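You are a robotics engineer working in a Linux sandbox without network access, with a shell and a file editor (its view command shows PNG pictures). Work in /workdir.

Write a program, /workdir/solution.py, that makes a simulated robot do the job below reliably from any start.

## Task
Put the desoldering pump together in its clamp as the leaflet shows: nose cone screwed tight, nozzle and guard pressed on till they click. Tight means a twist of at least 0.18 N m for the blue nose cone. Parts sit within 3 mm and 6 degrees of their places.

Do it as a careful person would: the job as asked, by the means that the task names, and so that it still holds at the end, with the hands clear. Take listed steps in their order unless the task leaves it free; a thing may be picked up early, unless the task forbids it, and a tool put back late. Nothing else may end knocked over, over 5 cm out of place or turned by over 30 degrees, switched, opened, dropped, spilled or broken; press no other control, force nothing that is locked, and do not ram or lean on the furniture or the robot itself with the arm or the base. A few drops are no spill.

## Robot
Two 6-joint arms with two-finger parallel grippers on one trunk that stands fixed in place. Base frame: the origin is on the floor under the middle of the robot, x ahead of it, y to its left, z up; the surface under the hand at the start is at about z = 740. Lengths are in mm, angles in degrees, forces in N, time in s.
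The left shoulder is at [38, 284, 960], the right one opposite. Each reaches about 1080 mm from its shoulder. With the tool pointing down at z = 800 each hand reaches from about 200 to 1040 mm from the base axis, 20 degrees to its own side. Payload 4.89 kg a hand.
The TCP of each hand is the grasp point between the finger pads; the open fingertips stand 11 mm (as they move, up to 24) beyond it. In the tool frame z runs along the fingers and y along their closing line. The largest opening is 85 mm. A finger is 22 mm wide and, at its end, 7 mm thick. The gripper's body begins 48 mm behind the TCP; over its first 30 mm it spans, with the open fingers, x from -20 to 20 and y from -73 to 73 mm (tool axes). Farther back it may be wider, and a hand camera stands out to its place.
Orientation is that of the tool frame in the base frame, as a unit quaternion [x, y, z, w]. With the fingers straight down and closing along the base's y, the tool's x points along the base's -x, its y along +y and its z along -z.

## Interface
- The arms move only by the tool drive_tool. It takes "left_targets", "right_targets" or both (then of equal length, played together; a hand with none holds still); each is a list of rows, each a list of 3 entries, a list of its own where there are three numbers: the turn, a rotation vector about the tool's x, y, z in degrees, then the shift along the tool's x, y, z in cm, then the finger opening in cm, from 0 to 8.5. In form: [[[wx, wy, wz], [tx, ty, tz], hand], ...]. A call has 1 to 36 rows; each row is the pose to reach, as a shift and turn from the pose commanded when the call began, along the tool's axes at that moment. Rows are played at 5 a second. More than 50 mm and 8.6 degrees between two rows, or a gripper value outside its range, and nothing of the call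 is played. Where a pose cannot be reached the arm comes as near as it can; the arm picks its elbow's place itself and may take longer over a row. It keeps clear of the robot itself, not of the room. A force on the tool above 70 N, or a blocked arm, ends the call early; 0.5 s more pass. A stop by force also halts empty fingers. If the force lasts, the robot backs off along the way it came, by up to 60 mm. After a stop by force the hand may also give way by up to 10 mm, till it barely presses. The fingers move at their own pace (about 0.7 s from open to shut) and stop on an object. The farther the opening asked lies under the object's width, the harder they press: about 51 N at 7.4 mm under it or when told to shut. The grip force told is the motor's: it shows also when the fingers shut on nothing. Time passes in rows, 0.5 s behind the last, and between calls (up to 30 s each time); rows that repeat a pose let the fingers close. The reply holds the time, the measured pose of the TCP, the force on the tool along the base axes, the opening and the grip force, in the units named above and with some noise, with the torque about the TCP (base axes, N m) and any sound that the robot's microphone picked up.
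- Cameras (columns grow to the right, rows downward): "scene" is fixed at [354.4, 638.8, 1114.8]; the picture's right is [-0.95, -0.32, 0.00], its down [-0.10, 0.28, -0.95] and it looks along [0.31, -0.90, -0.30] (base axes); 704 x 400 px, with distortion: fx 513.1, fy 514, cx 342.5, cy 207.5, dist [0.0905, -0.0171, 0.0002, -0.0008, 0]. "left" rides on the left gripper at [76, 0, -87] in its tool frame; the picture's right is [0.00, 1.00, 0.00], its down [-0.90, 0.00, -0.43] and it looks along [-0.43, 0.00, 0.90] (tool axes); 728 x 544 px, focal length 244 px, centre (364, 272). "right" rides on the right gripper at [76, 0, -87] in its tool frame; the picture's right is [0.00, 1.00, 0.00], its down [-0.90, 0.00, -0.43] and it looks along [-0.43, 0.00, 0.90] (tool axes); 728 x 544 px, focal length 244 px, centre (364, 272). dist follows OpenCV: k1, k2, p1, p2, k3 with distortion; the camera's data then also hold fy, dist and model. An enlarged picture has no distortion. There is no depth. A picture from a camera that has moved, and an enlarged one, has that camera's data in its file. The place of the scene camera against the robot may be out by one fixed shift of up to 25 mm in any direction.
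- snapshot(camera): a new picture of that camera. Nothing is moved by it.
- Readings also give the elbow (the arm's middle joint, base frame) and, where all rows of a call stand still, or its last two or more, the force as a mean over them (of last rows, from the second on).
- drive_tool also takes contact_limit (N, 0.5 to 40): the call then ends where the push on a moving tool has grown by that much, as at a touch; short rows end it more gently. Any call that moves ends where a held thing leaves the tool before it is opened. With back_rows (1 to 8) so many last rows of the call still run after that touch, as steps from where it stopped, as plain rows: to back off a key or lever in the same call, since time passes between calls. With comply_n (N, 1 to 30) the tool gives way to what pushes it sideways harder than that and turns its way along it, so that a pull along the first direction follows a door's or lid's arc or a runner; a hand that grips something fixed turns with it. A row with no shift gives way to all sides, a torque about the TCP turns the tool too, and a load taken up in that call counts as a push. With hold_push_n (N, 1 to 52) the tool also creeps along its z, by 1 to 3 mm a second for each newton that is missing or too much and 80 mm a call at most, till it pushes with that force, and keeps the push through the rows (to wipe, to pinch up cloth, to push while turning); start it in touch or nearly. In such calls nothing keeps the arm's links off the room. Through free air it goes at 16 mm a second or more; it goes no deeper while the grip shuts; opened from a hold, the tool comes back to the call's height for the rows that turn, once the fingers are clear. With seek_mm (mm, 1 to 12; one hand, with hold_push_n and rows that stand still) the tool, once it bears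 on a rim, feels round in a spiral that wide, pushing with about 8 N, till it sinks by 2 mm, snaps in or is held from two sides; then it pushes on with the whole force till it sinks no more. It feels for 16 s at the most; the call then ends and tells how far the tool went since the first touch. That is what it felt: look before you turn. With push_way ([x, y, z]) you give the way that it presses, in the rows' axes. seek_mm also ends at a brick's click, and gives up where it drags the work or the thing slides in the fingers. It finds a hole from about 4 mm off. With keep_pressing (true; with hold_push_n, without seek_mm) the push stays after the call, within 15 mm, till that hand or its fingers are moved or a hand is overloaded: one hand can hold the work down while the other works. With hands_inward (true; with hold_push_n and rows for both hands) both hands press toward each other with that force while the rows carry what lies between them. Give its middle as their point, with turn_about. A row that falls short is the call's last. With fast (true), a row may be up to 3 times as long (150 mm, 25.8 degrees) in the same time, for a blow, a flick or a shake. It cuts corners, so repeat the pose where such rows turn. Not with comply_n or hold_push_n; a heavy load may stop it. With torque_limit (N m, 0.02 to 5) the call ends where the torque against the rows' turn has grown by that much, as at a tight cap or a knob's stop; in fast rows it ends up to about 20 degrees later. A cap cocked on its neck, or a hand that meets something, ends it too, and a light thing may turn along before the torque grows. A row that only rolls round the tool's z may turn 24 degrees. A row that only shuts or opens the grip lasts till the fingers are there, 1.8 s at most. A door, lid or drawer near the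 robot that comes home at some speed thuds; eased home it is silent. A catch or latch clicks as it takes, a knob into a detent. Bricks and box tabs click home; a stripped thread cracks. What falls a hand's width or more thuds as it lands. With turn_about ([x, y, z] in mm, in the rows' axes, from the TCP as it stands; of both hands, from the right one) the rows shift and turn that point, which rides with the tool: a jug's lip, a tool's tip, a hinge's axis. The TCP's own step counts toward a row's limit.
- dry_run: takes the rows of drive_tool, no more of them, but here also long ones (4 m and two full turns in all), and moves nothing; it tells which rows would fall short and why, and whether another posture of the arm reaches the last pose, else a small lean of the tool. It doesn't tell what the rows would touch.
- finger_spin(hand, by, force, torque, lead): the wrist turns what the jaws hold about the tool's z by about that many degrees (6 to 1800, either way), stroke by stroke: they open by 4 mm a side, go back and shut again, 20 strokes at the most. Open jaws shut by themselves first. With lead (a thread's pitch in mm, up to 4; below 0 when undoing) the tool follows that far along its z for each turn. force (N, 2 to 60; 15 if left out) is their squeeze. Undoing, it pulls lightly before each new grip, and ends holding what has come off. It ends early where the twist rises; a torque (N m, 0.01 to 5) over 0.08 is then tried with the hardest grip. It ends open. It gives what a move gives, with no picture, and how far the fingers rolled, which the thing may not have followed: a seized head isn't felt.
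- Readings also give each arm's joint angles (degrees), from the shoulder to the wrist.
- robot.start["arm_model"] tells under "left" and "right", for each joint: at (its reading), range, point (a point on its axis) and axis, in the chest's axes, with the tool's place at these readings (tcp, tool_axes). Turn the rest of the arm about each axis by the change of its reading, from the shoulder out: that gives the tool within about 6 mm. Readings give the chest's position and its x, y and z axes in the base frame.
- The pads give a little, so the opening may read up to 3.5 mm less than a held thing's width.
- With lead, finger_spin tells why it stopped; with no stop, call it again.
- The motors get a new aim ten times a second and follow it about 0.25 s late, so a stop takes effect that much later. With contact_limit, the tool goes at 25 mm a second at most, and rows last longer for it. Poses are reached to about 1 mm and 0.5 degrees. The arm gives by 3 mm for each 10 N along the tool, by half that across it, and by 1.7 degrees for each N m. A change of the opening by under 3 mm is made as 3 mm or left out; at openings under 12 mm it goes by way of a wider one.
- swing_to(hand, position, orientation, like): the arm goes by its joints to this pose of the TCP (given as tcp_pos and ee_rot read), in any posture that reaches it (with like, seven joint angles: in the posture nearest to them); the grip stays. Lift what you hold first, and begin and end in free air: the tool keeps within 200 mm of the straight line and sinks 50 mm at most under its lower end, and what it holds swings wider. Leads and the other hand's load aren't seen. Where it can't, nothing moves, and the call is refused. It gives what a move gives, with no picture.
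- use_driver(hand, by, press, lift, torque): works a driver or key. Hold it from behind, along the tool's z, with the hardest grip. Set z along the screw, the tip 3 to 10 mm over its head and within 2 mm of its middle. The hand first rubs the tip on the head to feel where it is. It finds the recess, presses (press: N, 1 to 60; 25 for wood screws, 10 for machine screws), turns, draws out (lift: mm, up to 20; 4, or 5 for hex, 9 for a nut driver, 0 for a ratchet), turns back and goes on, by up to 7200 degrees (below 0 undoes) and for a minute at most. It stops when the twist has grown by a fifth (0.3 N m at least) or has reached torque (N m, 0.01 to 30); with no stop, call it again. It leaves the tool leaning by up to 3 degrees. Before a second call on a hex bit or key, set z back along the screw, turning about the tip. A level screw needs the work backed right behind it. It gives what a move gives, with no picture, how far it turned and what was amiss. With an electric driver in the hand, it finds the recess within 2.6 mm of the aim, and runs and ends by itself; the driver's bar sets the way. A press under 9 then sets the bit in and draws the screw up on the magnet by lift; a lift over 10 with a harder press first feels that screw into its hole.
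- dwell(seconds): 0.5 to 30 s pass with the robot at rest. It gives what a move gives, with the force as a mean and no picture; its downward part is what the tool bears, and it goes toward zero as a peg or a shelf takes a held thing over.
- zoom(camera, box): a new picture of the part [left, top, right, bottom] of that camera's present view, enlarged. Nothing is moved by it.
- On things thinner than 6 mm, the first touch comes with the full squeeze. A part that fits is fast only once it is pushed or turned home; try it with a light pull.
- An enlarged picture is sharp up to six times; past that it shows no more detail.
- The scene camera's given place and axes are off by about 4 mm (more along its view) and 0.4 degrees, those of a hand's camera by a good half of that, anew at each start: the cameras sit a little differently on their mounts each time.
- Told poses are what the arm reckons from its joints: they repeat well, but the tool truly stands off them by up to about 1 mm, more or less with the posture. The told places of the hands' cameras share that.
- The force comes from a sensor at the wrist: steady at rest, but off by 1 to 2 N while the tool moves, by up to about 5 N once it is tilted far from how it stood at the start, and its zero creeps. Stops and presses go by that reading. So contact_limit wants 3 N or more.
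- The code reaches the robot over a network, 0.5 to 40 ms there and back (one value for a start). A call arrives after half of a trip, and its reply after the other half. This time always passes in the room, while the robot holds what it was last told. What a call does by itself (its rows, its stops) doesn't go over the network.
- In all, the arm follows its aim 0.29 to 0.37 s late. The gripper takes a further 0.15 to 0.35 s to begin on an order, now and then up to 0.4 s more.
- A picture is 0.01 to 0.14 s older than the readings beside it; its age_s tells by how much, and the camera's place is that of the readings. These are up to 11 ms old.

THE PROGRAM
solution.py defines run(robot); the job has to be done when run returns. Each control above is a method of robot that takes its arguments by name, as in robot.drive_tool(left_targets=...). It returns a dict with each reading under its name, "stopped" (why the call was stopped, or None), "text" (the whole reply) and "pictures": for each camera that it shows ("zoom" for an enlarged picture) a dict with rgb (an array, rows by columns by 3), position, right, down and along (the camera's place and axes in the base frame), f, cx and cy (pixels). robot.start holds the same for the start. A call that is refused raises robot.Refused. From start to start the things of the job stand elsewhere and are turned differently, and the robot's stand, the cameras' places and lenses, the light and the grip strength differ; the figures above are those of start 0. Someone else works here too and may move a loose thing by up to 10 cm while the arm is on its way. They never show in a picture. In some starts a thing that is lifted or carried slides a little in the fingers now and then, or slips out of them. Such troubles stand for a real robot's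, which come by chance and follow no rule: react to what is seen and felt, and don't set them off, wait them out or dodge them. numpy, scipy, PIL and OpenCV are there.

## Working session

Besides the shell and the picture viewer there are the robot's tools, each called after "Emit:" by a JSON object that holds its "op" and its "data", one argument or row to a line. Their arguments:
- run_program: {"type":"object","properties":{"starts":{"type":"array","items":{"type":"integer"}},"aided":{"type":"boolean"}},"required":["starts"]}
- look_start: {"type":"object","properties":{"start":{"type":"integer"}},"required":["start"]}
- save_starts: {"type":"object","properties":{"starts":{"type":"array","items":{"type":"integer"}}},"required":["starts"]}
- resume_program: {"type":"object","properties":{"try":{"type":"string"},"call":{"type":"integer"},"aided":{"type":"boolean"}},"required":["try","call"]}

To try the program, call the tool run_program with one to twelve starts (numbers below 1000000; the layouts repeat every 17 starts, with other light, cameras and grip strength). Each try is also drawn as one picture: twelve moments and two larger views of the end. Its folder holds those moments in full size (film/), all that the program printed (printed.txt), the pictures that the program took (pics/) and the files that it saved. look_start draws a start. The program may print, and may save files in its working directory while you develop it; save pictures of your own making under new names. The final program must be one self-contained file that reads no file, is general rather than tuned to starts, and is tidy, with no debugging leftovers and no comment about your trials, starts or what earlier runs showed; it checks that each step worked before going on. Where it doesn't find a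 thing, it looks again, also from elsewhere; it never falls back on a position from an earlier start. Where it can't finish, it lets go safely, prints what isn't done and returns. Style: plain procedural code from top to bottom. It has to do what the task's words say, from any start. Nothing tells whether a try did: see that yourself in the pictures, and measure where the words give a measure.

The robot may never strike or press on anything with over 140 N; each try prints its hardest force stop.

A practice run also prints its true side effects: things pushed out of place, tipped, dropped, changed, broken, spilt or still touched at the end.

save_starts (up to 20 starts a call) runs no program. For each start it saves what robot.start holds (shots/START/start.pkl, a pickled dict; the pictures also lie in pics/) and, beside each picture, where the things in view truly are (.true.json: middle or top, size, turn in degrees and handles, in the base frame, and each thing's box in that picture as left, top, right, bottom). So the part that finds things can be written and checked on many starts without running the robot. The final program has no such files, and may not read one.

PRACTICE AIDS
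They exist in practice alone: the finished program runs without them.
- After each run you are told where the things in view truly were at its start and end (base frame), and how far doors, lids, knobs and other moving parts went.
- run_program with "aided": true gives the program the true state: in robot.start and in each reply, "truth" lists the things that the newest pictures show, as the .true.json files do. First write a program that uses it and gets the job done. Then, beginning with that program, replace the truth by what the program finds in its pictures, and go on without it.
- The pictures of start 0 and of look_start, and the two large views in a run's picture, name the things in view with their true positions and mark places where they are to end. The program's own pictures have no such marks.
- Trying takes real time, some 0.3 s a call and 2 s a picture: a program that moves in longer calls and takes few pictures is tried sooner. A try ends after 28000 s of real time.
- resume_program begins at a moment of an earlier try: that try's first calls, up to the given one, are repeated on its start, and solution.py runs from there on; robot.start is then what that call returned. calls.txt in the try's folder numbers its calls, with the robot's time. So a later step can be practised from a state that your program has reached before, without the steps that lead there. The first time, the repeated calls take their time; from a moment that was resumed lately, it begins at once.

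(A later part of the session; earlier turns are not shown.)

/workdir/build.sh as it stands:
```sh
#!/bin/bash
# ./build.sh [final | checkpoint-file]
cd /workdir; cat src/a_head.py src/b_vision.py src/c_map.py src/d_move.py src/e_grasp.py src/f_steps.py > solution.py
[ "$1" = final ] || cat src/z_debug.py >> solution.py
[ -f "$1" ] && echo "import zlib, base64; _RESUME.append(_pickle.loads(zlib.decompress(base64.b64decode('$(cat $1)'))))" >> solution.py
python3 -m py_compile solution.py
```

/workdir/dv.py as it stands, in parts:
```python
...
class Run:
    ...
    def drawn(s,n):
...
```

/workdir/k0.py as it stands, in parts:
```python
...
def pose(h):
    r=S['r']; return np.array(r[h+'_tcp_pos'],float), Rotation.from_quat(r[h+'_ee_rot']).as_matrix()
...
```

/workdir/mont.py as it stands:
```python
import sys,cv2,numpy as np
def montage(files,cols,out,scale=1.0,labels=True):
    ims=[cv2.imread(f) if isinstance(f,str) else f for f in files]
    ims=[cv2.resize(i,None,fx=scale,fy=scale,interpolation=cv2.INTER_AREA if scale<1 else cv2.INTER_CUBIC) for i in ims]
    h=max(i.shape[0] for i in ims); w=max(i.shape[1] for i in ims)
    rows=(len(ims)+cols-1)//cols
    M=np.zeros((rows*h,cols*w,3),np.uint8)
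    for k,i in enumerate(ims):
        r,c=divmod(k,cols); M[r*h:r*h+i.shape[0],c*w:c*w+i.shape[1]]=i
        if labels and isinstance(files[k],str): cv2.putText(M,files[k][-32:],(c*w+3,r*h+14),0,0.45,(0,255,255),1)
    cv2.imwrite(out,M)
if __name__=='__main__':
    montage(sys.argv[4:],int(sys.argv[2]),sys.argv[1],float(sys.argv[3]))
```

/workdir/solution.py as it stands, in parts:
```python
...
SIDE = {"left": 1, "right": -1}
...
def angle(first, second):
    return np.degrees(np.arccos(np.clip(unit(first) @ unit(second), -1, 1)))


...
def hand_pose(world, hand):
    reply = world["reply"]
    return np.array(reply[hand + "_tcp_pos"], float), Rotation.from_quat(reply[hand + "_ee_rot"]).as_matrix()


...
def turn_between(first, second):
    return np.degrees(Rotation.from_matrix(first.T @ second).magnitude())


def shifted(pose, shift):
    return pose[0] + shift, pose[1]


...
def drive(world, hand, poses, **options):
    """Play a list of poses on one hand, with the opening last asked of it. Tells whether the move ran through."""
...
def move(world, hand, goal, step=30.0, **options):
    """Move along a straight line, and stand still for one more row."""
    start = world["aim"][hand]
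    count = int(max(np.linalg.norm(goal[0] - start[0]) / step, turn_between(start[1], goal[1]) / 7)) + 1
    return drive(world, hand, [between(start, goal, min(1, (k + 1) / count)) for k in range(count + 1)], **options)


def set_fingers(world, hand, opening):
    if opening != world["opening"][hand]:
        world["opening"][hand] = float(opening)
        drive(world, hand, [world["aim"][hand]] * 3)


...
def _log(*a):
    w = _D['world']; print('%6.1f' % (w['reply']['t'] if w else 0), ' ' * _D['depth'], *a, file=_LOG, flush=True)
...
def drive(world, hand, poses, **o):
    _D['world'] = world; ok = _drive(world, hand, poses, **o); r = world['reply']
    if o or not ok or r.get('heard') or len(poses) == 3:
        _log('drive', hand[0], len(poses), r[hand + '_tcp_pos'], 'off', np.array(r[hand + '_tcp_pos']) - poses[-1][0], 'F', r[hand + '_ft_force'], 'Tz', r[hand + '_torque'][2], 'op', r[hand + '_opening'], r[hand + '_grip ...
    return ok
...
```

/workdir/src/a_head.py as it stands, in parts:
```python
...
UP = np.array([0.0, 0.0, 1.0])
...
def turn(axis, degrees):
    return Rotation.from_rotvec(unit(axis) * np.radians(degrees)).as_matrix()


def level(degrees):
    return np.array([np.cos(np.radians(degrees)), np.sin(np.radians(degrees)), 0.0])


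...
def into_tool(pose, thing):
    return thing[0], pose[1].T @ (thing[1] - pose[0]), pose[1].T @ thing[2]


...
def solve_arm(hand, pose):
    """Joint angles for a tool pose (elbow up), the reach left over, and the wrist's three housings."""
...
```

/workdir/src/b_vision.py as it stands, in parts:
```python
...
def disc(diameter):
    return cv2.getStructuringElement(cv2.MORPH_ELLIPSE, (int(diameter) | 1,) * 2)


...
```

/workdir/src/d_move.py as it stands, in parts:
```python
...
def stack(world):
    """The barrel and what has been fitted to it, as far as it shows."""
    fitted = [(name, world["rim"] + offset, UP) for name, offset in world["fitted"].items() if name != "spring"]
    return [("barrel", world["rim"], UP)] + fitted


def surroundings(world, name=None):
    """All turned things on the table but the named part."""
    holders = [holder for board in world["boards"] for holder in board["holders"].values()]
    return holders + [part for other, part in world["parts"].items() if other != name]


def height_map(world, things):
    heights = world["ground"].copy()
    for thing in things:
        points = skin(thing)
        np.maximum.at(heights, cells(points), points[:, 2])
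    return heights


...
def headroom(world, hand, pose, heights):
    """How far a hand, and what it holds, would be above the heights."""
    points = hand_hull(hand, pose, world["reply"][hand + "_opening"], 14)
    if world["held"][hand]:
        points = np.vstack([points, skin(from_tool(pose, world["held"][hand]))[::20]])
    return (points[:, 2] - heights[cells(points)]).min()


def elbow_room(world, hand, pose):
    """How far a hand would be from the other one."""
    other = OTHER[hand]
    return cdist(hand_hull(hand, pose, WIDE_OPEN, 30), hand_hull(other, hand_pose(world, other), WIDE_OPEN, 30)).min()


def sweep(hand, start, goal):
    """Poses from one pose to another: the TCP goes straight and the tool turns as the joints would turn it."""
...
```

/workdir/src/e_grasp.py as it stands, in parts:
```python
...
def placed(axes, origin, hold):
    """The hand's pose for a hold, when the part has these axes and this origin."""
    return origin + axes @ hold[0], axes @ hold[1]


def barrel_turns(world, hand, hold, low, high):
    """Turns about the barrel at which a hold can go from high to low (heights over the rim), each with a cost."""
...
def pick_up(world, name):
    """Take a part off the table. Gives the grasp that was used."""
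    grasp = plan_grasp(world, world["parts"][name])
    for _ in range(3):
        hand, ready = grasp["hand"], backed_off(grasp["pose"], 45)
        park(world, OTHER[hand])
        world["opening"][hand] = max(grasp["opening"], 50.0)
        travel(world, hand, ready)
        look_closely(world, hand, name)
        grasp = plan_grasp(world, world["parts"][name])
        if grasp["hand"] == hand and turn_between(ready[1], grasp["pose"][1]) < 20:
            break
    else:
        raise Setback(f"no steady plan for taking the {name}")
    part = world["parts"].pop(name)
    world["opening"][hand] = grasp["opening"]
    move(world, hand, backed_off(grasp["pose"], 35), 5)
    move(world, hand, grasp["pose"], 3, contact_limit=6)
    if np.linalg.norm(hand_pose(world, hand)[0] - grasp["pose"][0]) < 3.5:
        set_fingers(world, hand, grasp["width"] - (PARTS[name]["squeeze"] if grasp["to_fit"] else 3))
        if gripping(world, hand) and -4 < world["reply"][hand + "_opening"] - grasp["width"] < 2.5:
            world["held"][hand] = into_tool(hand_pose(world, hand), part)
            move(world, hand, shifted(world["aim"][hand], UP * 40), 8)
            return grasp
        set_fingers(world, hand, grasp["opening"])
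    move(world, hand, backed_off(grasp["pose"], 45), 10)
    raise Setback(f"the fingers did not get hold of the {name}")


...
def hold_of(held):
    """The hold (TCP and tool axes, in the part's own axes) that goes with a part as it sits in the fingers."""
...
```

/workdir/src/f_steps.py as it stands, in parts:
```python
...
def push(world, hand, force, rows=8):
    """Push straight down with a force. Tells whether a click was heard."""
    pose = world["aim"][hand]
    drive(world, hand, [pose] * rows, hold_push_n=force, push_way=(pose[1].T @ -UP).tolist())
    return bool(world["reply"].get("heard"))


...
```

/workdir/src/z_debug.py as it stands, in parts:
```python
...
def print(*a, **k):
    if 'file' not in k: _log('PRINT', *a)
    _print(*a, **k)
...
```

```bash
cd /workdir; sed -n '/set_on  left piston/,/STEP fit_part nozzle/p' runs/020_start68/log.txt | cut -c1-215 | sed 's/mid \[[^]]*\]//; s/contact_limit/cl/; s/hold_push_n/hp/; s/the force on the tool changed by as much.*/TOUCH/' | grep -v "spot_barrel\|survey rim\|plan_grasp"
```

```text
 213.1  set_on  left piston
 219.6   fit [41, 42] <barrel [633.3 -41.9 887.6] tilt 0.0 hd 84>  sup 0.79 moved [-0.1 -0.1  0.6]
 219.6   fit [41, 42] <piston [633.5 -41.8 905.3] tilt 0.5 hd 1>  sup 0.46 moved [-0.3 -0.   0.6]
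 225.2   drive l 11 [633.9, -42.1, 935.5] off [ 0.7 -0.3  0.9] F [-0.3, 0.5, 0.3] Tz 0.0 op 9.9 29.4 {'cl': 4}  
 227.8   drive l 10 [633.5, -41.8, 914.7] off [0.3 0.  1.1] F [-0.7, 0.2, 3.1] Tz 0.01 op 9.9 29.3 {'cl': 4}  
 230.1   drive l 8 [633.6, -41.6, 911.3] off [ 0.3  0.2 -2.6] F [-1.4, -0.8, 8.8] Tz 0.02 op 9.9 29.1 {'hp': 9}  
 232.2   drive l 3 [633.6, -41.5, 911.4] off [0.  0.1 0.1] F [-0.5, 0.5, 0.5] Tz 0.01 op 23.6 0.0 {}  
 234.2  = False
 234.2  look_at_seat  left piston
 234.2   fit [44, 45] <barrel [633.3 -42.  887.5] tilt 0.0 hd 35>  sup 0.79 moved [-0.  -0.1  0.5]
 234.2   fit [44, 45] <piston [633.3 -42.1 855.7] tilt 0.5 hd -153>  sup 0.74 moved [-0.  -0.1 -0.3]
 234.2  = <piston [633.3 -42.1 855.7] tilt 0.5 hd -153>
 234.2  STEP fit_part seal after call 112
 241.0  pick_up  seal
 251.7   fit [48] <seal [602.7 183.7 758. ] tilt 0.0 hd 18>  sup 0.83 moved [-0.   0.2 -0. ]
 255.8   drive l 3 [602.3, 182.8, 814.4] off [-0.4 -0.9  0.2] F [-1.1, 0.2, 0.8] Tz 0.0 op 38.1 0.1 {}  
 259.0   drive l 13 [602.0, 183.6, 779.2] off [-0.7 -0.1 -0. ] F [-1.0, 0.2, 0.8] Tz 0.01 op 38.1 0.0 {'cl': 6}  
 260.6   drive l 3 [601.9, 183.6, 779.3] off [-0.6 -0.1  0.1] F [-0.9, 0.1, 1.0] Tz 0.0 op 22.3 8.1 {}  
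 262.7  = grasp(left cost 0.1 fit True at [602.7 183.7 779.2] lean 0 pitch 0 hold [ 0.   0.  21.2] open 38)
 262.7  set_on  left seal
 270.0   fit [49, 50] <piston [632.9 -42.  855.7] tilt 0.0 hd -137>  sup 0.65 moved [-0.4  0.1 -0. ]
 270.0   fit [49, 50] <seal [633.1 -41.5 923.4] tilt 1.5 hd 45>  sup 0.53 moved [-0.5  0.2  0.6]
 274.8   drive l 8 [632.3, -41.6, 921.0] off [-0.   0.5  0.3] F [-0.7, -0.1, 0.5] Tz 0.02 op 22.3 7.8 {'cl': 4}  
 276.5   drive l 3 [632.3, -41.5, 921.1] off [-0.   0.5  0.3] F [-0.6, 0.1, 0.2] Tz 0.01 op 35.6 0.0 {}  
 278.5  = False
 278.5  look_at_seat  left seal
 280.2   fit [52, 53] <barrel [633.5 -41.9 887.3] tilt 0.0 hd 98>  sup 0.69 moved [ 0.6 -0.   0.3]
 280.2   fit [52, 53] <seal [633.7 -41.7 900.2] tilt 1.2 hd -158>  sup 0.80 moved [ 0.2  0.1 15.2]
 280.2  = <seal [633.7 -41.7 900.2] tilt 1.2 hd -158>
 280.2  press  seal <seal [633.7 -41.7 900.2] tilt 1.2 hd -158> (15, 25)
 286.8   drive l 8 [633.9, -41.5, 932.5] off [0.2 0.2 3.3] F [-0.6, 0.3, 1.3] Tz 0.01 op 12.7 0.1 {'cl': 4} stopped in row 8 (left hand): TOUCH
 289.1   drive l 8 [634.4, -41.9, 926.9] off [ 0.5 -0.4 -5.6] F [-3.0, 1.8, 13.5] Tz 0.01 op 12.7 0.2 {'hp': 15}  
 291.3   drive l 8 [634.2, -41.9, 918.0] off [-0.2  0.  -8.9] F [-4.9, 3.4, 25.8] Tz 0.0 op 12.7 0.4 {'hp': 25}  
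 294.7  = (left, False)
 294.7  look_at_seat  left seal
 294.7   fit [54, 55] <barrel [633.6 -42.  887.4] tilt 0.0 hd 67>  sup 0.69 moved [ 0.  -0.1  0.4]
 294.7   fit [54, 55] <seal [633.7 -42.3 885.2] tilt 0.4 hd 50>  sup 0.80 moved [ 0.2 -0.3  0.2]
 294.7  = <seal [633.7 -42.3 885.2] tilt 0.4 hd 50>
 294.7  STEP fit_part gasket after call 144
 301.6  pick_up  gasket
 310.2   fit [58] <gasket [589.8 114.8 758. ] tilt 0.0 hd 139>  sup 0.95 moved [ 0.  -0.2  0. ]
 313.4   drive l 3 [589.9, 114.9, 814.0] off [ 0.1  0.1 -0.1] F [-0.7, -0.3, 1.1] Tz 0.02 op 51.1 0.0 {}  
 316.6   drive l 13 [590.4, 114.9, 778.8] off [ 0.6  0.1 -0.3] F [-0.4, 0.0, 0.7] Tz 0.0 op 51.1 0.1 {'cl': 6}  
 318.4   drive l 3 [590.3, 114.8, 779.4] off [ 0.3 -0.   0.4] F [-0.5, 0.1, 1.1] Tz 0.01 op 36.9 16.8 {}  
 320.5  = grasp(left cost 0.5 fit True at [589.8 114.8 779.1] lean 0 pitch 0 hold [ 0.   0.  21.1] open 51)
 320.5  set_on  left gasket
 327.4   fit [59, 60] <barrel [633.3 -41.9 887.6] tilt 0.0 hd 101>  sup 0.59 moved [-0.2  0.1  0.6]
 327.4   fit [59, 60] <gasket [633.4 -41.2 921.4] tilt 0.7 hd -14>  sup 0.95 moved [0.1 0.6 1.7]
 333.8   drive l 12 [634.3, -42.3, 914.2] off [ 0.7 -0.1  0.5] F [-0.2, 0.1, 0.9] Tz 0.01 op 36.9 17.0 {'cl': 4}  
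 336.2   drive l 9 [633.8, -42.0, 895.9] off [0.2 0.2 0.7] F [-0.5, 0.4, 0.9] Tz 0.01 op 36.3 16.7 {'cl': 4} stopped in row 9 (left hand): TOUCH
 337.9   drive l 3 [633.9, -42.0, 895.9] off [0.1 0.  0. ] F [-0.5, 0.3, 0.7] Tz 0.02 op 49.9 0.1 {}  
 340.0  = False
 340.0  look_at_seat  left gasket
 341.8   fit [62, 63] <barrel [633.5 -42.1 887.5] tilt 0.0 hd -21>  sup 0.52 moved [ 0.1 -0.2  0.5]
 341.8   fit [62, 63] <gasket [633.6 -42.2 875.5] tilt 0.2 hd 29>  sup 0.93 moved [ 0.2 -0.1  0.5]
 341.8  = <gasket [633.6 -42.2 875.5] tilt 0.2 hd 29>
 341.8  STEP fit_part nose cone after call 168
 348.2  pick_up  nose cone
 358.4   fit [66] <nose cone [ 663.8 -181.1  750. ] tilt 0.0 hd -136>  sup 0.64 moved [-0.2 -0.4 -0. ]
 366.9   drive r 13 [664.2, -182.0, 779.6] off [ 0.4 -0.9  0.1] F [0.0, 0.3, 0.8] Tz 0.02 op 51.1 0.1 {'cl': 6}  
 368.6   drive r 3 [664.2, -182.0, 779.8] off [ 0.2 -0.6  0.3] F [-0.3, 0.2, 0.9] Tz 0.02 op 36.9 20.9 {}  
 370.6  = grasp(right cost 0.0 fit True at [ 663.8 -181.1  779.5] lean 0 pitch 0 hold [ 0.   0.  29.5] open 51)
 370.6  set_on  right nose cone
 377.4   fit [67, 68] <barrel [633.5 -41.6 886.6] tilt 0.0 hd 134>  sup 0.53 moved [ 0.   0.5 -0.4]
 377.4   fit [67, 68] <nose cone [634.2 -42.4 919.6] tilt 0.3 hd -54>  sup 0.77 moved [ 0.8 -1.  -0.1]
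 383.1   drive r 11 [633.9, -41.8, 923.8] off [ 0.5 -0.6 -0.1] F [-0.5, 0.0, 0.6] Tz 0.02 op 36.9 20.3 {'cl': 4}  
 384.8   drive r 6 [633.7, -41.7, 914.7] off [ 0.3 -0.5  2.8] F [0.4, 0.1, 1.1] Tz 0.02 op 36.9 20.0 {'cl': 4} stopped in row 6 (right hand): TOUCH
 386.5   drive r 3 [633.7, -41.7, 914.7] off [0. 0. 0.] F [0.3, 0.4, 0.7] Tz 0.01 op 51.1 0.1 {}  
 388.5  = False
 388.5  look_at_seat  right nose cone
 390.3   fit [70, 71] <barrel [633.3 -40.7 886.9] tilt 0.0 hd 178>  sup 0.36 moved [-0.1  0.9 -0.1]
 390.3   fit [70, 71] <nose cone [633.5 -41.4 884.4] tilt 0.2 hd -62>  sup 0.74 moved [ 0.1 -0.7  5.4]
 390.3  = <nose cone [633.5 -41.4 884.4] tilt 0.2 hd -62>
 390.3  screw  <nose cone [633.5 -41.4 884.4] tilt 0.2 hd -62>
 401.1   drive r 13 [633.0, -41.0, 914.2] off [-0.5  0.4  0.1] F [0.2, -0.2, 0.8] Tz 0.02 op 51.1 0.1 {'cl': 6}  
 402.7   drive r 3 [633.3, -40.8, 914.4] off [-0.   0.5  0.3] F [0.1, -0.1, 0.5] Tz 0.01 op 36.9 20.7 {}  
 409.1   drive r 29 [634.0, -42.1, 913.5] off [ 0.5 -0.7 -0.6] F [0.5, -2.3, 7.0] Tz 0.04 op 36.9 20.9 {'hp': 6, 'torque_limit': 0.12}  
 411.1   drive r 3 [634.0, -42.1, 913.5] off [ 0.4 -0.5 -0.4] F [-0.2, 0.1, 0.8] Tz 0.02 op 48.7 0.1 {}  
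 418.6   drive r 3 [633.5, -40.9, 910.5] off [0.4 0.1 0.2] F [-0.4, 0.3, 0.6] Tz -0.02 op 36.3 16.4 {}  
 425.5   drive r 29 [633.9, -42.3, 909.4] off [ 0.4 -0.9 -3.9] F [1.8, -3.2, 5.8] Tz 0.04 op 36.3 16.6 {'hp': 6, 'torque_limit': 0.12}  
 427.5   drive r 3 [634.0, -42.3, 909.4] off [0.1 0.  0. ] F [0.3, 0.1, 0.7] Tz 0.02 op 48.7 0.0 {}  
 434.4   drive r 3 [633.0, -40.1, 910.0] off [ 0.6 -0.1  0.3] F [0.6, -0.1, 0.4] Tz 0.01 op 36.9 20.9 {}  
 440.8   drive r 29 [635.1, -42.6, 909.0] off [ 1.6 -1.2 -3.5] F [0.9, -3.4, 6.4] Tz 0.04 op 36.9 19.9 {'hp': 6, 'torque_limit': 0.12}  
 443.0   drive r 3 [635.1, -42.6, 909.1] off [0.  0.  0.1] F [0.0, 0.0, 0.5] Tz 0.0 op 49.3 0.1 {}  
 450.1   drive r 3 [632.9, -40.3, 908.8] off [1.  0.1 0.4] F [2.9, 0.3, 2.0] Tz 0.02 op 36.3 17.1 {}  
 456.5   drive r 29 [634.8, -42.7, 908.1] off [ 1.3 -1.3 -3.6] F [0.5, -3.2, 8.6] Tz 0.05 op 36.3 16.8 {'hp': 6, 'torque_limit': 0.12}  
 458.5   drive r 3 [634.8, -42.7, 908.1] off [0. 0. 0.] F [-0.3, 0.0, 0.3] Tz 0.01 op 48.7 0.2 {}  
 465.4   drive r 3 [633.1, -39.7, 907.6] off [1.4 0.2 0.1] F [3.2, 0.6, 0.2] Tz 0.01 op 36.9 21.4 {}  
 471.8   drive r 29 [635.1, -42.9, 907.0] off [ 1.6 -1.5 -3.9] F [2.9, -5.1, 5.6] Tz 0.06 op 36.9 20.8 {'hp': 6, 'torque_limit': 0.12}  
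 474.0   drive r 3 [635.2, -43.0, 907.0] off [ 0.1 -0.1  0. ] F [0.0, 0.5, 0.3] Tz 0.02 op 48.7 0.1 {}  
 480.9   drive r 3 [632.6, -39.6, 907.1] off [0.9 0.3 0.3] F [3.0, 1.1, 0.1] Tz 0.02 op 36.9 20.7 {}  
 487.3   drive r 29 [634.5, -43.7, 906.2] off [ 1.  -2.3 -3.9] F [3.3, -5.5, 5.9] Tz 0.05 op 36.9 21.3 {'hp': 6, 'torque_limit': 0.12}  
 489.8   drive r 3 [635.3, -44.0, 906.0] off [ 0.8 -0.3 -0.2] F [-0.2, -0.1, 0.2] Tz 0.0 op 48.7 0.0 {}  
 496.6   drive r 3 [632.2, -38.9, 907.1] off [0.7 0.5 0.4] F [2.8, 1.0, 0.3] Tz 0.0 op 36.3 16.8 {}  
 504.6   drive r 29 [635.0, -43.6, 907.5] off [ 1.5 -2.2 -1.8] F [1.7, -7.8, 6.7] Tz 0.07 op 36.3 15.9 {'hp': 6, 'torque_limit': 0.12}  
 507.4   drive r 3 [635.5, -44.9, 906.8] off [ 0.5 -1.3 -0.7] F [0.3, -0.1, 0.1] Tz 0.01 op 48.7 0.0 {}  
 514.9   drive r 3 [631.7, -37.5, 906.6] off [0.3 0.1 0.2] F [0.0, -0.3, 0.9] Tz 0.02 op 36.3 16.8 {}  
 520.2   drive r 29 [635.7, -42.6, 905.7] off [ 2.2 -1.2 -3. ] F [1.5, -3.6, 0.5] Tz -0.06 op 36.3 16.5 {'hp': 6, 'torque_limit': 0.12} stopped in row 25 (right hand): the torque grew by the amount asked; t
 521.8   drive r 3 [635.4, -41.6, 906.6] off [-0.3  1.   0.9] F [-0.1, -0.1, 0.4] Tz 0.01 op 48.7 0.0 {}  
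 528.7   drive r 3 [631.7, -40.6, 909.8] off [-1.7  0.5  0.9] F [-3.2, -3.2, 1.4] Tz -0.06 op 36.3 42.8 {}  
 530.1   drive r 4 [632.7, -40.7, 910.1] off [-0.8  0.7  0.3] F [-8.8, -0.1, 12.4] Tz 0.14 op 36.3 42.8 {'hp': 12}  
 531.5   drive r 4 [632.8, -40.6, 910.1] off [-0.7  0.8  0.2] F [-9.2, -0.9, 12.4] Tz 0.27 op 36.3 42.5 {'hp': 12}  
 532.9   drive r 4 [633.1, -40.4, 910.0] off [-0.4  1.   0. ] F [-7.3, 2.7, 11.3] Tz 0.3 op 36.3 43.3 {'hp': 12}  
 534.3   drive r 4 [633.7, -39.5, 909.6] off [ 0.2  1.9 -0.4] F [-7.9, 2.3, 12.9] Tz 0.19 op 36.3 42.8 {'hp': 12}  
 535.8   drive r 4 [634.2, -39.7, 909.5] off [ 0.7  1.7 -0.1] F [-3.5, 9.3, 11.8] Tz -0.12 op 36.3 43.2 {'hp': 12}  
 537.2   drive r 4 [634.2, -41.3, 910.1] off [0.7 0.1 0.6] F [-1.0, 9.8, 12.8] Tz 0.11 op 36.3 43.0 {'hp': 12}  
 538.6   drive r 4 [635.4, -42.0, 910.2] off [ 1.9 -0.6  0.5] F [3.2, 7.7, 11.8] Tz 0.16 op 36.3 42.7 {'hp': 12}  
 540.0   drive r 4 [636.2, -43.1, 910.0] off [ 2.7 -1.7 -0.2] F [9.1, 4.4, 10.4] Tz 0.04 op 36.3 43.1 {'hp': 12}  
 541.4   drive r 4 [634.7, -42.9, 910.4] off [ 1.2 -1.5  0.4] F [11.8, 1.7, 11.6] Tz 0.16 op 36.3 43.0 {'hp': 12}  
 542.8   drive r 4 [633.4, -42.2, 910.0] off [-0.1 -0.8 -0.4] F [10.6, -3.3, 11.1] Tz 0.18 op 36.3 43.1 {'hp': 12}  
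 544.3   drive r 4 [632.2, -43.2, 909.9] off [-1.3 -1.8 -0.4] F [7.3, -5.9, 12.3] Tz -0.01 op 36.3 43.8 {'hp': 12}  
 545.7   drive r 4 [632.2, -42.3, 910.1] off [-1.3 -0.9  0.2] F [2.3, -9.0, 11.9] Tz -0.11 op 36.3 43.7 {'hp': 12}  
 547.1   drive r 4 [632.0, -41.7, 910.1] off [-1.5 -0.3  0. ] F [0.2, -10.5, 10.7] Tz 0.03 op 36.3 43.3 {'hp': 12}  
 548.5   drive r 4 [631.8, -41.3, 910.1] off [-1.7  0.1  0. ] F [-1.6, -9.5, 11.6] Tz 0.09 op 36.3 43.1 {'hp': 12}  
 549.9   drive r 4 [631.7, -41.1, 910.1] off [-1.8  0.3  0. ] F [-5.1, -9.4, 12.1] Tz 0.25 op 36.3 42.9 {'hp': 12}  
 551.4   drive r 4 [631.5, -39.8, 910.1] off [-2.   1.6  0. ] F [-10.1, -4.3, 11.9] Tz 0.14 op 36.3 43.3 {'hp': 12}  
 552.8   drive r 4 [631.9, -39.5, 910.2] off [-1.6  1.9  0.1] F [-12.8, 0.0, 10.8] Tz 0.14 op 36.3 42.8 {'hp': 12}  
 554.2   drive r 4 [632.6, -40.4, 910.0] off [-0.9  1.  -0.2] F [-14.3, 1.4, 11.3] Tz 0.15 op 36.3 42.9 {'hp': 12}  
 555.6   drive r 4 [636.0, -40.1, 908.9] off [ 2.5  1.3 -1.2] F [-9.2, 4.2, 12.0] Tz 0.23 op 36.3 43.6 {'hp': 12}  
 557.0   drive r 4 [636.6, -39.9, 908.6] off [ 3.1  1.5 -0.3] F [1.0, 8.6, 11.6] Tz 0.02 op 36.3 43.3 {'hp': 12}  
 558.5   drive r 4 [635.4, -42.0, 909.5] off [ 1.9 -0.6  0.9] F [6.5, 7.3, 12.0] Tz 0.34 op 36.3 43.4 {'hp': 12}  
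 561.0   drive r 3 [635.3, -41.4, 909.1] off [-0.1  0.6 -0.4] F [-0.1, 0.3, 0.4] Tz 0.02 op 50.5 0.1 {}  
 563.0  = (right, 0.33)
 563.0  look_at_seat  right nose cone
 566.2   fit [72, 73] <barrel [636.5 -41.6 886.9] tilt 0.0 hd 47>  sup 0.34 moved [ 3.2 -0.9 -0.1]
 566.2   fit [72, 73] <nose cone [637.  -41.7 878.8] tilt 0.1 hd -84>  sup 0.74 moved [ 0.5 -0.1 -0.2]
 566.2  = <nose cone [637.  -41.7 878.8] tilt 0.1 hd -84>
 566.2  STEP fit_part nozzle after call 254
```

```bash
cd /workdir && cat > lg.sh <<'E'
#!/bin/bash
# lg.sh run from-pattern [to-pattern]
sed -n "/$2/,/${3:-real }/p" /workdir/runs/$1/log.txt | sed 's/mid \[[^]]*\]//; s/contact_limit/cl/; s/hold_push_n/hp/; s/stopped in row \([0-9]*\) ([a-z]* hand): the force on the tool changed by as much.*/TOUCH\1/; s/stopped in row \([0-9]*\) ([a-z]* hand): the torque grew.*/TORQUE\1/; s/  */ /g' | grep -v "spot_barrel\|^ *[0-9.]* = \(False\|True\|<\|grasp\)" | cut -c1-${W:-200}
E
chmod +x lg.sh; ./lg.sh 020_start72 "set_on  right nose" | head -14; ./lg.sh 020_start70 "set_on  right nose" | head -12; ./lg.sh 020_start69 "press  seal" "STEP"; ./lg.sh 020_start69 "set_on  right nose" | head -8;  ./lg.sh 020_start68 "STEP fit_part nozzle" | head -20; ./lg.sh 020_start76 "STEP fit_part piston" | head -20
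```

```text
 376.9 set_on right nose cone
 384.3 fit [69, 70] <barrel [633.3 -99.2 886.8] tilt 0.0 hd 154> sup 0.52 moved [-0.1 -0.3 -0.2]
 384.3 fit [69, 70] <nose cone [633.8 -99.1 919.6] tilt 0.1 hd 174> sup 0.77 moved [ 0.3 -0.4 0.4]
 390.4 drive r 12 [633.7, -98.8, 923.2] off [ 0.1 0.2 -0.3] F [0.5, 0.3, -0.4] Tz 0.01 op 36.7 17.6 {'cl': 4} 
 392.1 drive r 6 [633.5, -98.8, 914.8] off [-0.1 0.2 3.3] F [-0.2, -0.8, -0.6] Tz 0.02 op 36.7 16.5 {'cl': 4} TOUCH6
 393.8 drive r 3 [633.5, -98.9, 914.8] off [ 0. -0.1 0. ] F [0.3, -0.3, -0.6] Tz 0.01 op 50.7 0.1 {} 
 395.9 look_at_seat right nose cone
 397.5 drive l 3 [632.9, 47.7, 1003.3] off [-0.3 0.8 0. ] F [1.2, -0.1, 1.4] Tz -0.08 op 84.7 0.0 {} 
 397.5 fit [72, 73] <barrel [ 626.1 -108.6 888. ] tilt 0.0 hd 113> sup 0.26 moved [-7.2 -9.3 1. ]
 397.5 PRINT nose cone: the barrel is not where it was
 403.5 survey rim [639. -78. 887.] boards [(0, array([712.5, 94. ]), 266), (1, array([ 656.5, -288.5]), 256)] known ['nozzle', 'guard']
 403.5 inspect nose cone [20]
 416.9 fit [76, 77] <nose cone [ 662.7 -206.8 780.6] tilt 91.4 hd 165> sup 0.11 moved 
 416.9 inspect nose cone [20]
 369.7 set_on right nose cone
 377.0 fit [69, 70] <barrel [715.9 86.6 888. ] tilt 0.0 hd 147> sup 0.25 moved [ 4.4 -1.2 1. ]
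 377.0 PRINT nose cone: the barrel is not where it was
 384.5 survey rim [711.5 87.9 887. ] boards [(0, array([693. , 250.5]), -82), (1, array([ 754.5, -112.5]), -82)] known ['nozzle', 'guard']
 384.5 set_on right nose cone
 395.6 fit [73, 74] <barrel [715.9 87.6 887.9] tilt 0.0 hd 145> sup 0.18 moved [ 4.3 -0.2 0.9]
 395.6 PRINT nose cone: the barrel is not where it was
 403.2 survey rim [711.5 87.9 887. ] boards [(0, array([693. , 250.5]), -82), (1, array([ 754.5, -112.5]), -82)] known ['nozzle', 'guard']
 403.2 set_on right nose cone
 414.7 fit [77, 78] <barrel [715.9 86.7 887.9] tilt 0.0 hd 126> sup 0.24 moved [ 4.4 -1.2 0.9]
 414.7 PRINT nose cone: the barrel is not where it was
 416.0 STEP g right after call 209
 282.2 press seal <seal [630.6 -15.7 898.6] tilt 3.2 hd 3> (15, 25)
 287.8 drive l 8 [630.6, -15.8, 931.9] off [-0. -0.1 4.3] F [0.2, 0.6, 1.0] Tz 0.0 op 12.9 0.3 {'cl': 4} TOUCH7
 290.1 drive l 8 [630.5, -15.7, 928.2] off [-0.1 0.1 -3.7] F [-1.7, 1.7, 13.9] Tz -0.02 op 12.9 0.1 {'hp': 15} 
 292.4 drive l 8 [630.4, -15.7, 919.5] off [-0.1 0. -8.7] F [-5.1, 3.8, 24.2] Tz -0.02 op 12.9 0.0 {'hp': 25} 
 295.7 = (left, False)
 295.7 look_at_seat left seal
 295.7 fit [54, 55] <barrel [630.3 -15.4 886. ] tilt 0.0 hd 109> sup 0.57 moved [-0. 0.1 -1. ]
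 295.7 fit [54, 55] <seal [630.6 -15.3 885.6] tilt 1.0 hd 121> sup 0.87 moved [0.3 0.1 0.6]
 295.7 STEP fit_part gasket after call 144
 371.8 set_on right nose cone
 378.9 fit [67, 68] <barrel [632.8 -11.7 889. ] tilt 0.0 hd -95> sup 0.30 moved [2.5 5. 2. ]
 378.9 fit [67, 68] <nose cone [632.1 -16.5 918.7] tilt 0.1 hd 24> sup 0.65 moved [ 1. -0.5 -1.2]
 384.9 drive r 11 [633.2, -11.6, 925.5] off [ 0.6 -0.3 0.5] F [0.1, -0.1, 1.5] Tz 0.02 op 36.3 17.0 {'cl': 4} 
 386.0 drive r 6 [633.0, -11.7, 925.1] off [ 0.4 -0.4 12.1] F [-0.2, 0.2, 0.2] Tz 0.01 op 36.3 16.9 {'cl': 4} TOUCH3
 386.0 PRINT nose cone: the nose cone did not go in
 394.0 survey rim [632.8 -11.7 887. ] boards [(0, array([665.5, 184.5]), 262), (1, array([ 663.5, -184.5]), 267)] known ['nozzle', 'guard']
 394.0 set_on right nose cone
 566.2 STEP fit_part nozzle after call 254
 573.3 survey rim [642. -56. 887.] boards [(0, array([629.5, 140.5]), 259), (1, array([ 624. , -231.5]), -80)] known ['nozzle', 'guard']
 573.3 pick_up nozzle
 573.3 plan_grasp grasp(right cost 3.8 fit True at [ 644.7 -284.1 776.6] lean 0 pitch 90 hold [-20.4 0. 20.3] open 26)
 581.1 fit [76] <nozzle [ 641. -264.2 756.1] tilt 89.6 hd -80> sup 0.86 moved [-0.2 0. -0.1]
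 581.1 plan_grasp grasp(right cost 3.0 fit True at [ 644.7 -283.9 776.7] lean 0 pitch 90 hold [-20.4 0. 20.3] open 26)
 582.7 drive r 3 [644.5, -283.9, 811.8] off [-0.1 -0.2 0.1] F [0.2, 0.1, 0.6] Tz 0.03 op 26.4 0.0 {} 
 585.9 drive r 13 [644.9, -283.8, 776.8] off [0.2 0.1 0.1] F [0.3, 0.9, 0.8] Tz 0.02 op 26.4 0.1 {'cl': 6} 
 587.7 drive r 3 [644.9, -283.8, 776.8] off [0.2 0.1 0.1] F [0.4, 1.2, 1.0] Tz 0.02 op 12.1 27.8 {} 
 589.7 set_on right nozzle
 599.0 fit [77, 78] <nose cone [636.8 -44.4 877.2] tilt 0.0 hd -140> sup 0.52 moved [-5.7 11.7 -1.6]
 599.0 fit [77, 78] <nozzle [641.1 -56.5 939.8] tilt 2.7 hd -100> sup 0.56 moved [-0.5 -0.7 -1.1]
 604.2 fit [79, 80] <nose cone [636.8 -42.4 878.7] tilt 0.0 hd 149> sup 0.78 moved [ 0.1 2. -0.1]
 604.2 fit [79, 80] <nozzle [633.2 -48.8 932.7] tilt 13.7 hd 29> sup 0.42 moved [-2.3 -4.7 -0.3]
 604.2 PRINT nozzle: the nozzle sits badly in the fingers
 606.5 drive r 3 [618.5, -52.2, 964.4] off [ 0.1 0.3 -0.8] F [3.2, -3.3, -1.8] Tz 0.67 op 12.1 27.5 {} 
 612.7 survey rim [643. -56. 887.] boards [(0, array([629.5, 140.5]), 259), (1, array([ 624. , -231.5]), -80)] known ['guard']
 612.7 set_on right nozzle
 612.7 PRINT nozzle: the nozzle sits badly in the fingers
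 616.8 survey rim [643. -56. 887.] boards [(1, array([ 624. , -231.5]), -80), (0, array([629.5, 140.5]), 259)] known ['guard']
 199.5 STEP fit_part piston after call 92
 205.4 survey rim [675.3 -88.5 887. ] boards [(0, array([715.5, 115.5]), -86), (1, array([ 695.5, -284.5]), 227)] known ['piston', 'seal', 'gasket', 'nose cone', 'nozzle', 'guard']
 205.4 pick_up piston
 205.4 plan_grasp grasp(right cost 5.2 fit True at [712.2 165.5 782.5] lean 0 pitch -90 hold [20.4 0. 43.5] open 18)
 214.2 fit [42] <piston [732.7 127.6 762.1] tilt 89.9 hd 118> sup 0.83 moved [-0.2 0.4 -0. ]
 214.2 plan_grasp grasp(right cost 4.4 fit True at [712. 165.9 782.5] lean 0 pitch -90 hold [20.4 0. 43.5] open 18)
 216.2 drive r 3 [713.0, 165.9, 817.1] off [ 1. 0. -0.4] F [-0.1, 0.3, 0.6] Tz 0.0 op 18.4 0.1 {} 
 219.4 drive r 13 [712.9, 165.3, 782.2] off [ 0.9 -0.6 -0.3] F [-0.1, 1.0, 0.0] Tz 0.01 op 18.0 0.0 {'cl': 6} 
 221.2 drive r 3 [712.9, 165.3, 782.2] off [ 0.6 -0.4 -0.2] F [0.0, 1.1, -0.1] Tz 0.01 op 9.5 18.8 {} 
 223.3 set_on right piston
 223.3 PRINT piston: no clear way for the right hand
 230.3 survey rim [675.3 -88.5 887. ] boards [(0, array([715.5, 115.5]), -86), (1, array([ 695.5, -284.5]), 227)] known ['seal', 'gasket', 'nose cone', 'nozzle', 'guard']
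 230.3 set_on right piston
 235.1 PRINT piston: no clear way for the right hand
 239.4 survey rim [675.3 -88.5 887. ] boards [(0, array([715.5, 115.5]), -86), (1, array([ 695.5, -284.5]), 227)] known ['seal', 'gasket', 'nose cone', 'nozzle', 'guard']
 239.4 set_on right piston
 244.2 PRINT piston: no clear way for the right hand
 244.2 STEP g right after call 113
 244.2 lay_down right
 252.4 drive r 7 [619.1, -194.8, 779.7] off [-1.2 -0.2 -0.2] F [-0.4, 1.0, -0.2] Tz 0.01 op 9.5 19.4 {'cl': 5} 
```

```bash
cd /workdir && python3 - <<'E'
from dv import *
a=Run('020_start72'); b=Run('020_start70'); c=Run('020_start69'); d=Run('020_start68')
montage([a.drawn(72),a.drawn(73),a.drawn(74),b.drawn(69),b.drawn(70),c.drawn(68),d.drawn(78),d.drawn(79),d.drawn(80)],3,'v/m.png',0.7)
E
```

```text
(no output)
```

View /workdir/v/m.png

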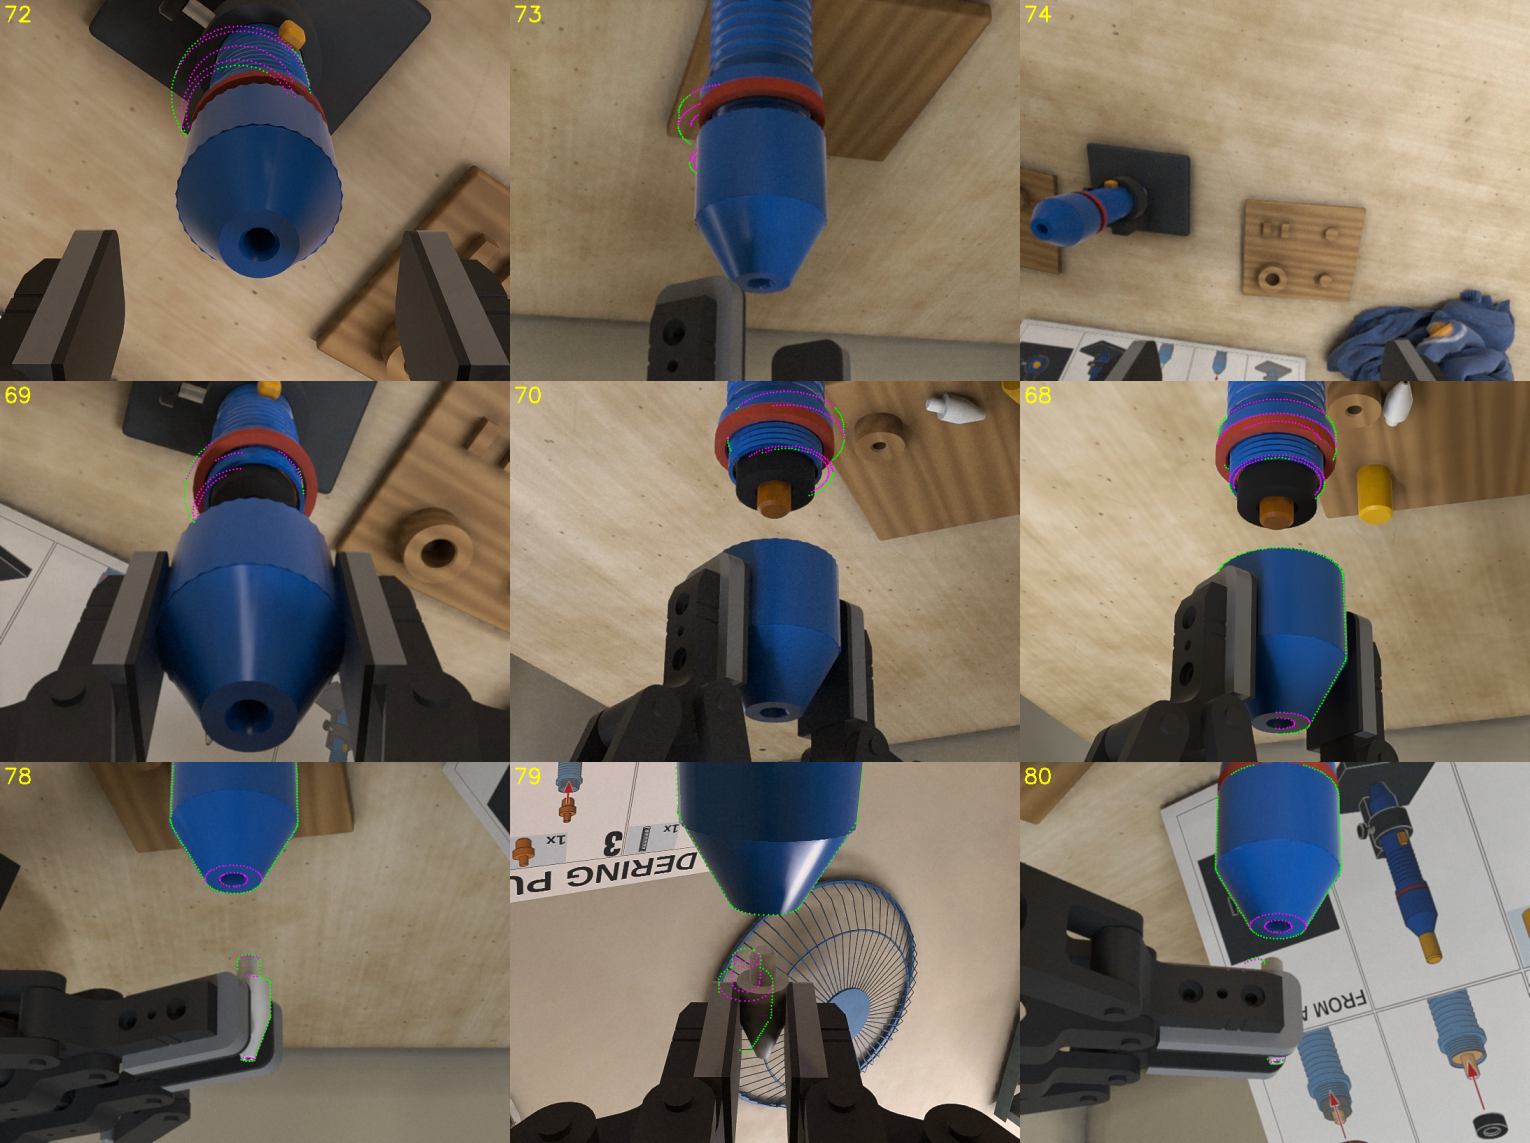

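```bash
cd /workdir && cat > t9.py <<'E'
from dv import *
r=Run('020_start76'); w=r.world
p,_,_,h=r.raw[42]
print([ (a.round(0),c) for a,b,c in h])
R=h[1][1]; pose=(np.array([712.9,165.3,822.]),R)
part=('piston',np.array([732.7,127.6,762.1]),level(118))
held=into_tool((np.array([712.9,165.3,782.2]),R),part)
def setpose(hand,pose,op):
    w['reply'][hand+'_tcp_pos']=pose[0]; w['reply'][hand+'_ee_rot']=Rotation.from_matrix(pose[1]).as_quat(); w['reply'][hand+'_opening']=op; w['aim'][hand]=pose
w['reply']={}; setpose('left',h[0][:2],85); setpose('right',pose,10); w['held']['right']=held
hold=hold_of(held); print(hold)
t=barrel_turns(w,'right',hold,-29,18); print(t)
print('start joints',solve_arm('right',pose)[0])
for y in t:
    goal=placed(turn(UP,y),w['rim']+UP*18,hold); print(y,solve_arm('right',goal)[:2],elbow_room(w,'right',goal))
goal=placed(turn(UP,min(t,key=t.get)),w['rim']+UP*18,hold)
heights=np.minimum(cv2.dilate(height_map(w,surroundings(w)+stack(w)),disc(17)),1010)
for c in (960,1040):
    f,l=[(np.r_[e[0][:2],c],e[1]) for e in (pose,goal)]
    for q in sweep('right',f,l)[::3]: print(c,q[0],solve_arm('right',q)[0].round(0),round(solve_arm('right',q)[1]),round(headroom(w,'right',q,heights)),round(elbow_room(w,'right',q)))
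E
python3 t9.py
```

```text
[(array([ 438.,  221., 1069.]), 85.3), (array([713., 165., 827.]), 50.3)]
(array([20.1 ,  0.2 , 42.58]), array([[ 0.  ,  0.  , -1.  ],
       [-0.01,  1.  , -0.  ],
       [ 1.  ,  0.01,  0.  ]]))
{-72: np.float64(100.31365583261294), 102: np.float64(73.68634416738706)}
start joints [ 33.06  64.31  37.5  101.75  89.9   94.65]
-72 (array([-4.28, 52.39, 63.66, 25.8 , 22.28, -0.65]), np.float64(122.64777492635596)) 340.959424993887
102 (array([ 36.86,  74.88,  18.58,   3.23, 155.14,  -0.2 ]), np.float64(10.69905085561652)) 110.89960527346469
960 [711.29 156.29 960.  ] [33. 68.  9. 74. 92. 91.] 3 162 107
960 [706.44 129.27 960.  ] [ 34.  72.   0.  58. 100.  80.] -27 166 117
960 [701.6  102.25 960.  ] [ 35.  73.   0.  49. 107.  70.] -50 164 130
960 [696.76  75.23 960.  ] [ 35.  74.   0.  39. 114.  59.] -66 171 140
960 [691.92  48.21 960.  ] [ 36.  76.   0.  30. 122.  48.] -73 164 144
960 [687.07  21.19 960.  ] [ 37.  78.   0.  22. 129.  37.] -70 157 141
960 [682.23  -5.84 960.  ] [ 37.  80.   0.  13. 137.  26.] -56 160 131
960 [677.39 -32.86 960.  ] [ 37.  81.   0.   5. 144.  15.] -33 99 121
960 [672.55 -59.88 960.  ] [ 37.  83.   0.  -4. 152.   3.] -2 29 112
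1040 [ 711.29  156.29 1040.  ] [33. 67.  0. 64. 92. 91.] -25 242 107
1040 [ 706.44  129.27 1040.  ] [ 34.  67.   0.  53. 100.  80.] -54 246 111
1040 [ 701.6   102.25 1040.  ] [ 35.  68.   0.  44. 107.  70.] -77 244 119
1040 [ 696.76   75.23 1040.  ] [ 35.  70.   0.  34. 114.  59.] -91 251 126
1040 [ 691.92   48.21 1040.  ] [ 36.  71.   0.  25. 122.  48.] -96 244 132
1040 [ 687.07   21.19 1040.  ] [ 37.  73.   0.  17. 129.  37.] -90 237 135
1040 [ 682.23   -5.84 1040.  ] [ 37.  74.   0.   8. 137.  26.] -74 240 131
1040 [ 677.39  -32.86 1040.  ] [ 37.  76.   0.  -1. 144.  15.] -49 179 115
1040 [ 672.55  -59.88 1040.  ] [ 37.  77.   0. -10. 152.   3.] -16 109 94
```

```bash
cd /workdir && grep -n "390.3 s\|401.1 s\|388.5 s" runs/020_start68/calls.txt; cat > x1.py <<'E'

def twist(world, hand, angles, **options):
    position, rotation = world["aim"][hand]
    return drive(world, hand, [(position, rotation @ turn(UP, a)) for a in angles], **options)
def _run(robot):
    world = {"robot": robot, "reply": robot.start, "opening": {"left": 85., "right": 51.}, "held": dict.fromkeys(SIDE)}
    world["aim"] = {hand: hand_pose(world, hand) for hand in SIDE}
    _D['world'] = world; h = 'right'; home = world['aim'][h]
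    home = (home[0] + [0.7, 0.5, 0], home[1])
    modes = [dict(hold_push_n=6, torque_limit=0.12), dict(hold_push_n=6, torque_limit=0.12, comply_n=2), dict(torque_limit=0.12), dict(torque_limit=0.12, comply_n=2), dict(torque_limit=0.12, comply_n=1,hold_push_n=6), 'spin']
    for k, o in enumerate(modes):
        _log('MODE', o)
        goal = shifted(home, -UP * 0.8 * k)
        for _ in range(2): move(world, h, goal)
        if o == 'spin':
            r = robot.finger_spin(hand=h, by=800, lead=2, torque=0.07); _log(r['text']); world['reply'] = r; break
        set_fingers(world, h, 33)
        try:
            twist(world, h, np.linspace(0, 144, 9)[1:].tolist() + [144], **o)
        except robot.Refused as e: _log('refused', e); twist(world, h, [0])
        _log('turned', turn_between(home[1], hand_pose(world, h)[1]), angle(hand_pose(world, h)[1][:, 2], -UP))
        set_fingers(world, h, 49)
        twist(world, h, np.linspace(0, -turn_between(home[1], hand_pose(world, h)[1]), 9)[1:]); _log('back', world['reply'][h + '_tcp_pos'])
E
./build.sh; cat x1.py >> solution.py
```

```text
189:189 388.5 s drive_tool
190:190 390.3 s drive_tool
191:191 390.3 s zoom
195:195 401.1 s drive_tool
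```

Emit:
{"op": "resume_program", "data": {
  "try": "020_start68",
  "call": 195
}}

```text
start 68: the program ran to its end; ended at 486 s after 33 calls; force stops 0; side effects: none; picture: runs/021_start68/film.png
truly, at the start (base frame, mm): clamped pump barrel middle [634.0, -42.0, 813.0], turned 70.0 degrees; long steel spring middle [664.0, 172.0, 796.0], turned -101.0 degrees; orange piston middle [651.0, 103.0, 775.0], turned -101.0 degrees; black piston seal middle [603.0, 184.0, 762.0], turned -101.0 degrees; red fibre gasket middle [590.0, 115.0, 760.0], turned -101.0 degrees; blue nose cone middle [664.0, -181.0, 772.0], turned -33.0 degrees; white nozzle middle [644.0, -279.0, 756.0], turned -169.0 degrees; yellow nozzle guard middle [615.0, -232.0, 759.0], turned 86.0 degrees; blue work t-shirt middle [752.0, 356.0, 783.0], its own corners (two of the hem, then the upper outer ends) [[870.0, 288.0, 742.0], [759.0, 358.0, 741.0], [783.0, 487.0, 741.0], [761.0, 244.0, 741.0]], the middle of its top edge [635.0, 389.0, 743.0], 14% lying open; piston rest middle [628.0, 143.0, 755.0], turned -101.0 degrees; nozzle rest middle [624.0, -233.0, 751.0], turned -80.0 degrees
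truly, at the end (base frame, mm): clamped pump barrel middle [632.0, -43.0, 813.0], turned 60.0 degrees; long steel spring middle [632.0, -43.0, 826.0], turned -156.0 degrees; orange piston middle [632.0, -43.0, 878.0], turned -132.0 degrees; black piston seal middle [633.0, -43.0, 889.0], turned -146.0 degrees; red fibre gasket middle [633.0, -43.0, 877.0], turned -98.0 degrees; blue nose cone middle [632.0, -43.0, 901.0], turned -17.0 degrees; white nozzle middle [644.0, -279.0, 756.0], turned -169.0 degrees; yellow nozzle guard middle [615.0, -232.0, 759.0], turned 86.0 degrees; desoldering pump leaflet middle [861.0, -41.0, 873.0], turned -96.0 degrees; piston rest middle [628.0, 143.0, 755.0], turned -101.0 degrees; nozzle rest middle [624.0, -233.0, 751.0], turned -80.0 degrees; blue work t-shirt middle [752.0, 356.0, 783.0], its own corners (two of the hem, then the upper outer ends) [[870.0, 288.0, 742.0], [759.0, 358.0, 741.0], [783.0, 487.0, 741.0], [761.0, 244.0, 741.0]], the middle of its top edge [635.0, 389.0, 743.0], 14% lying open
```

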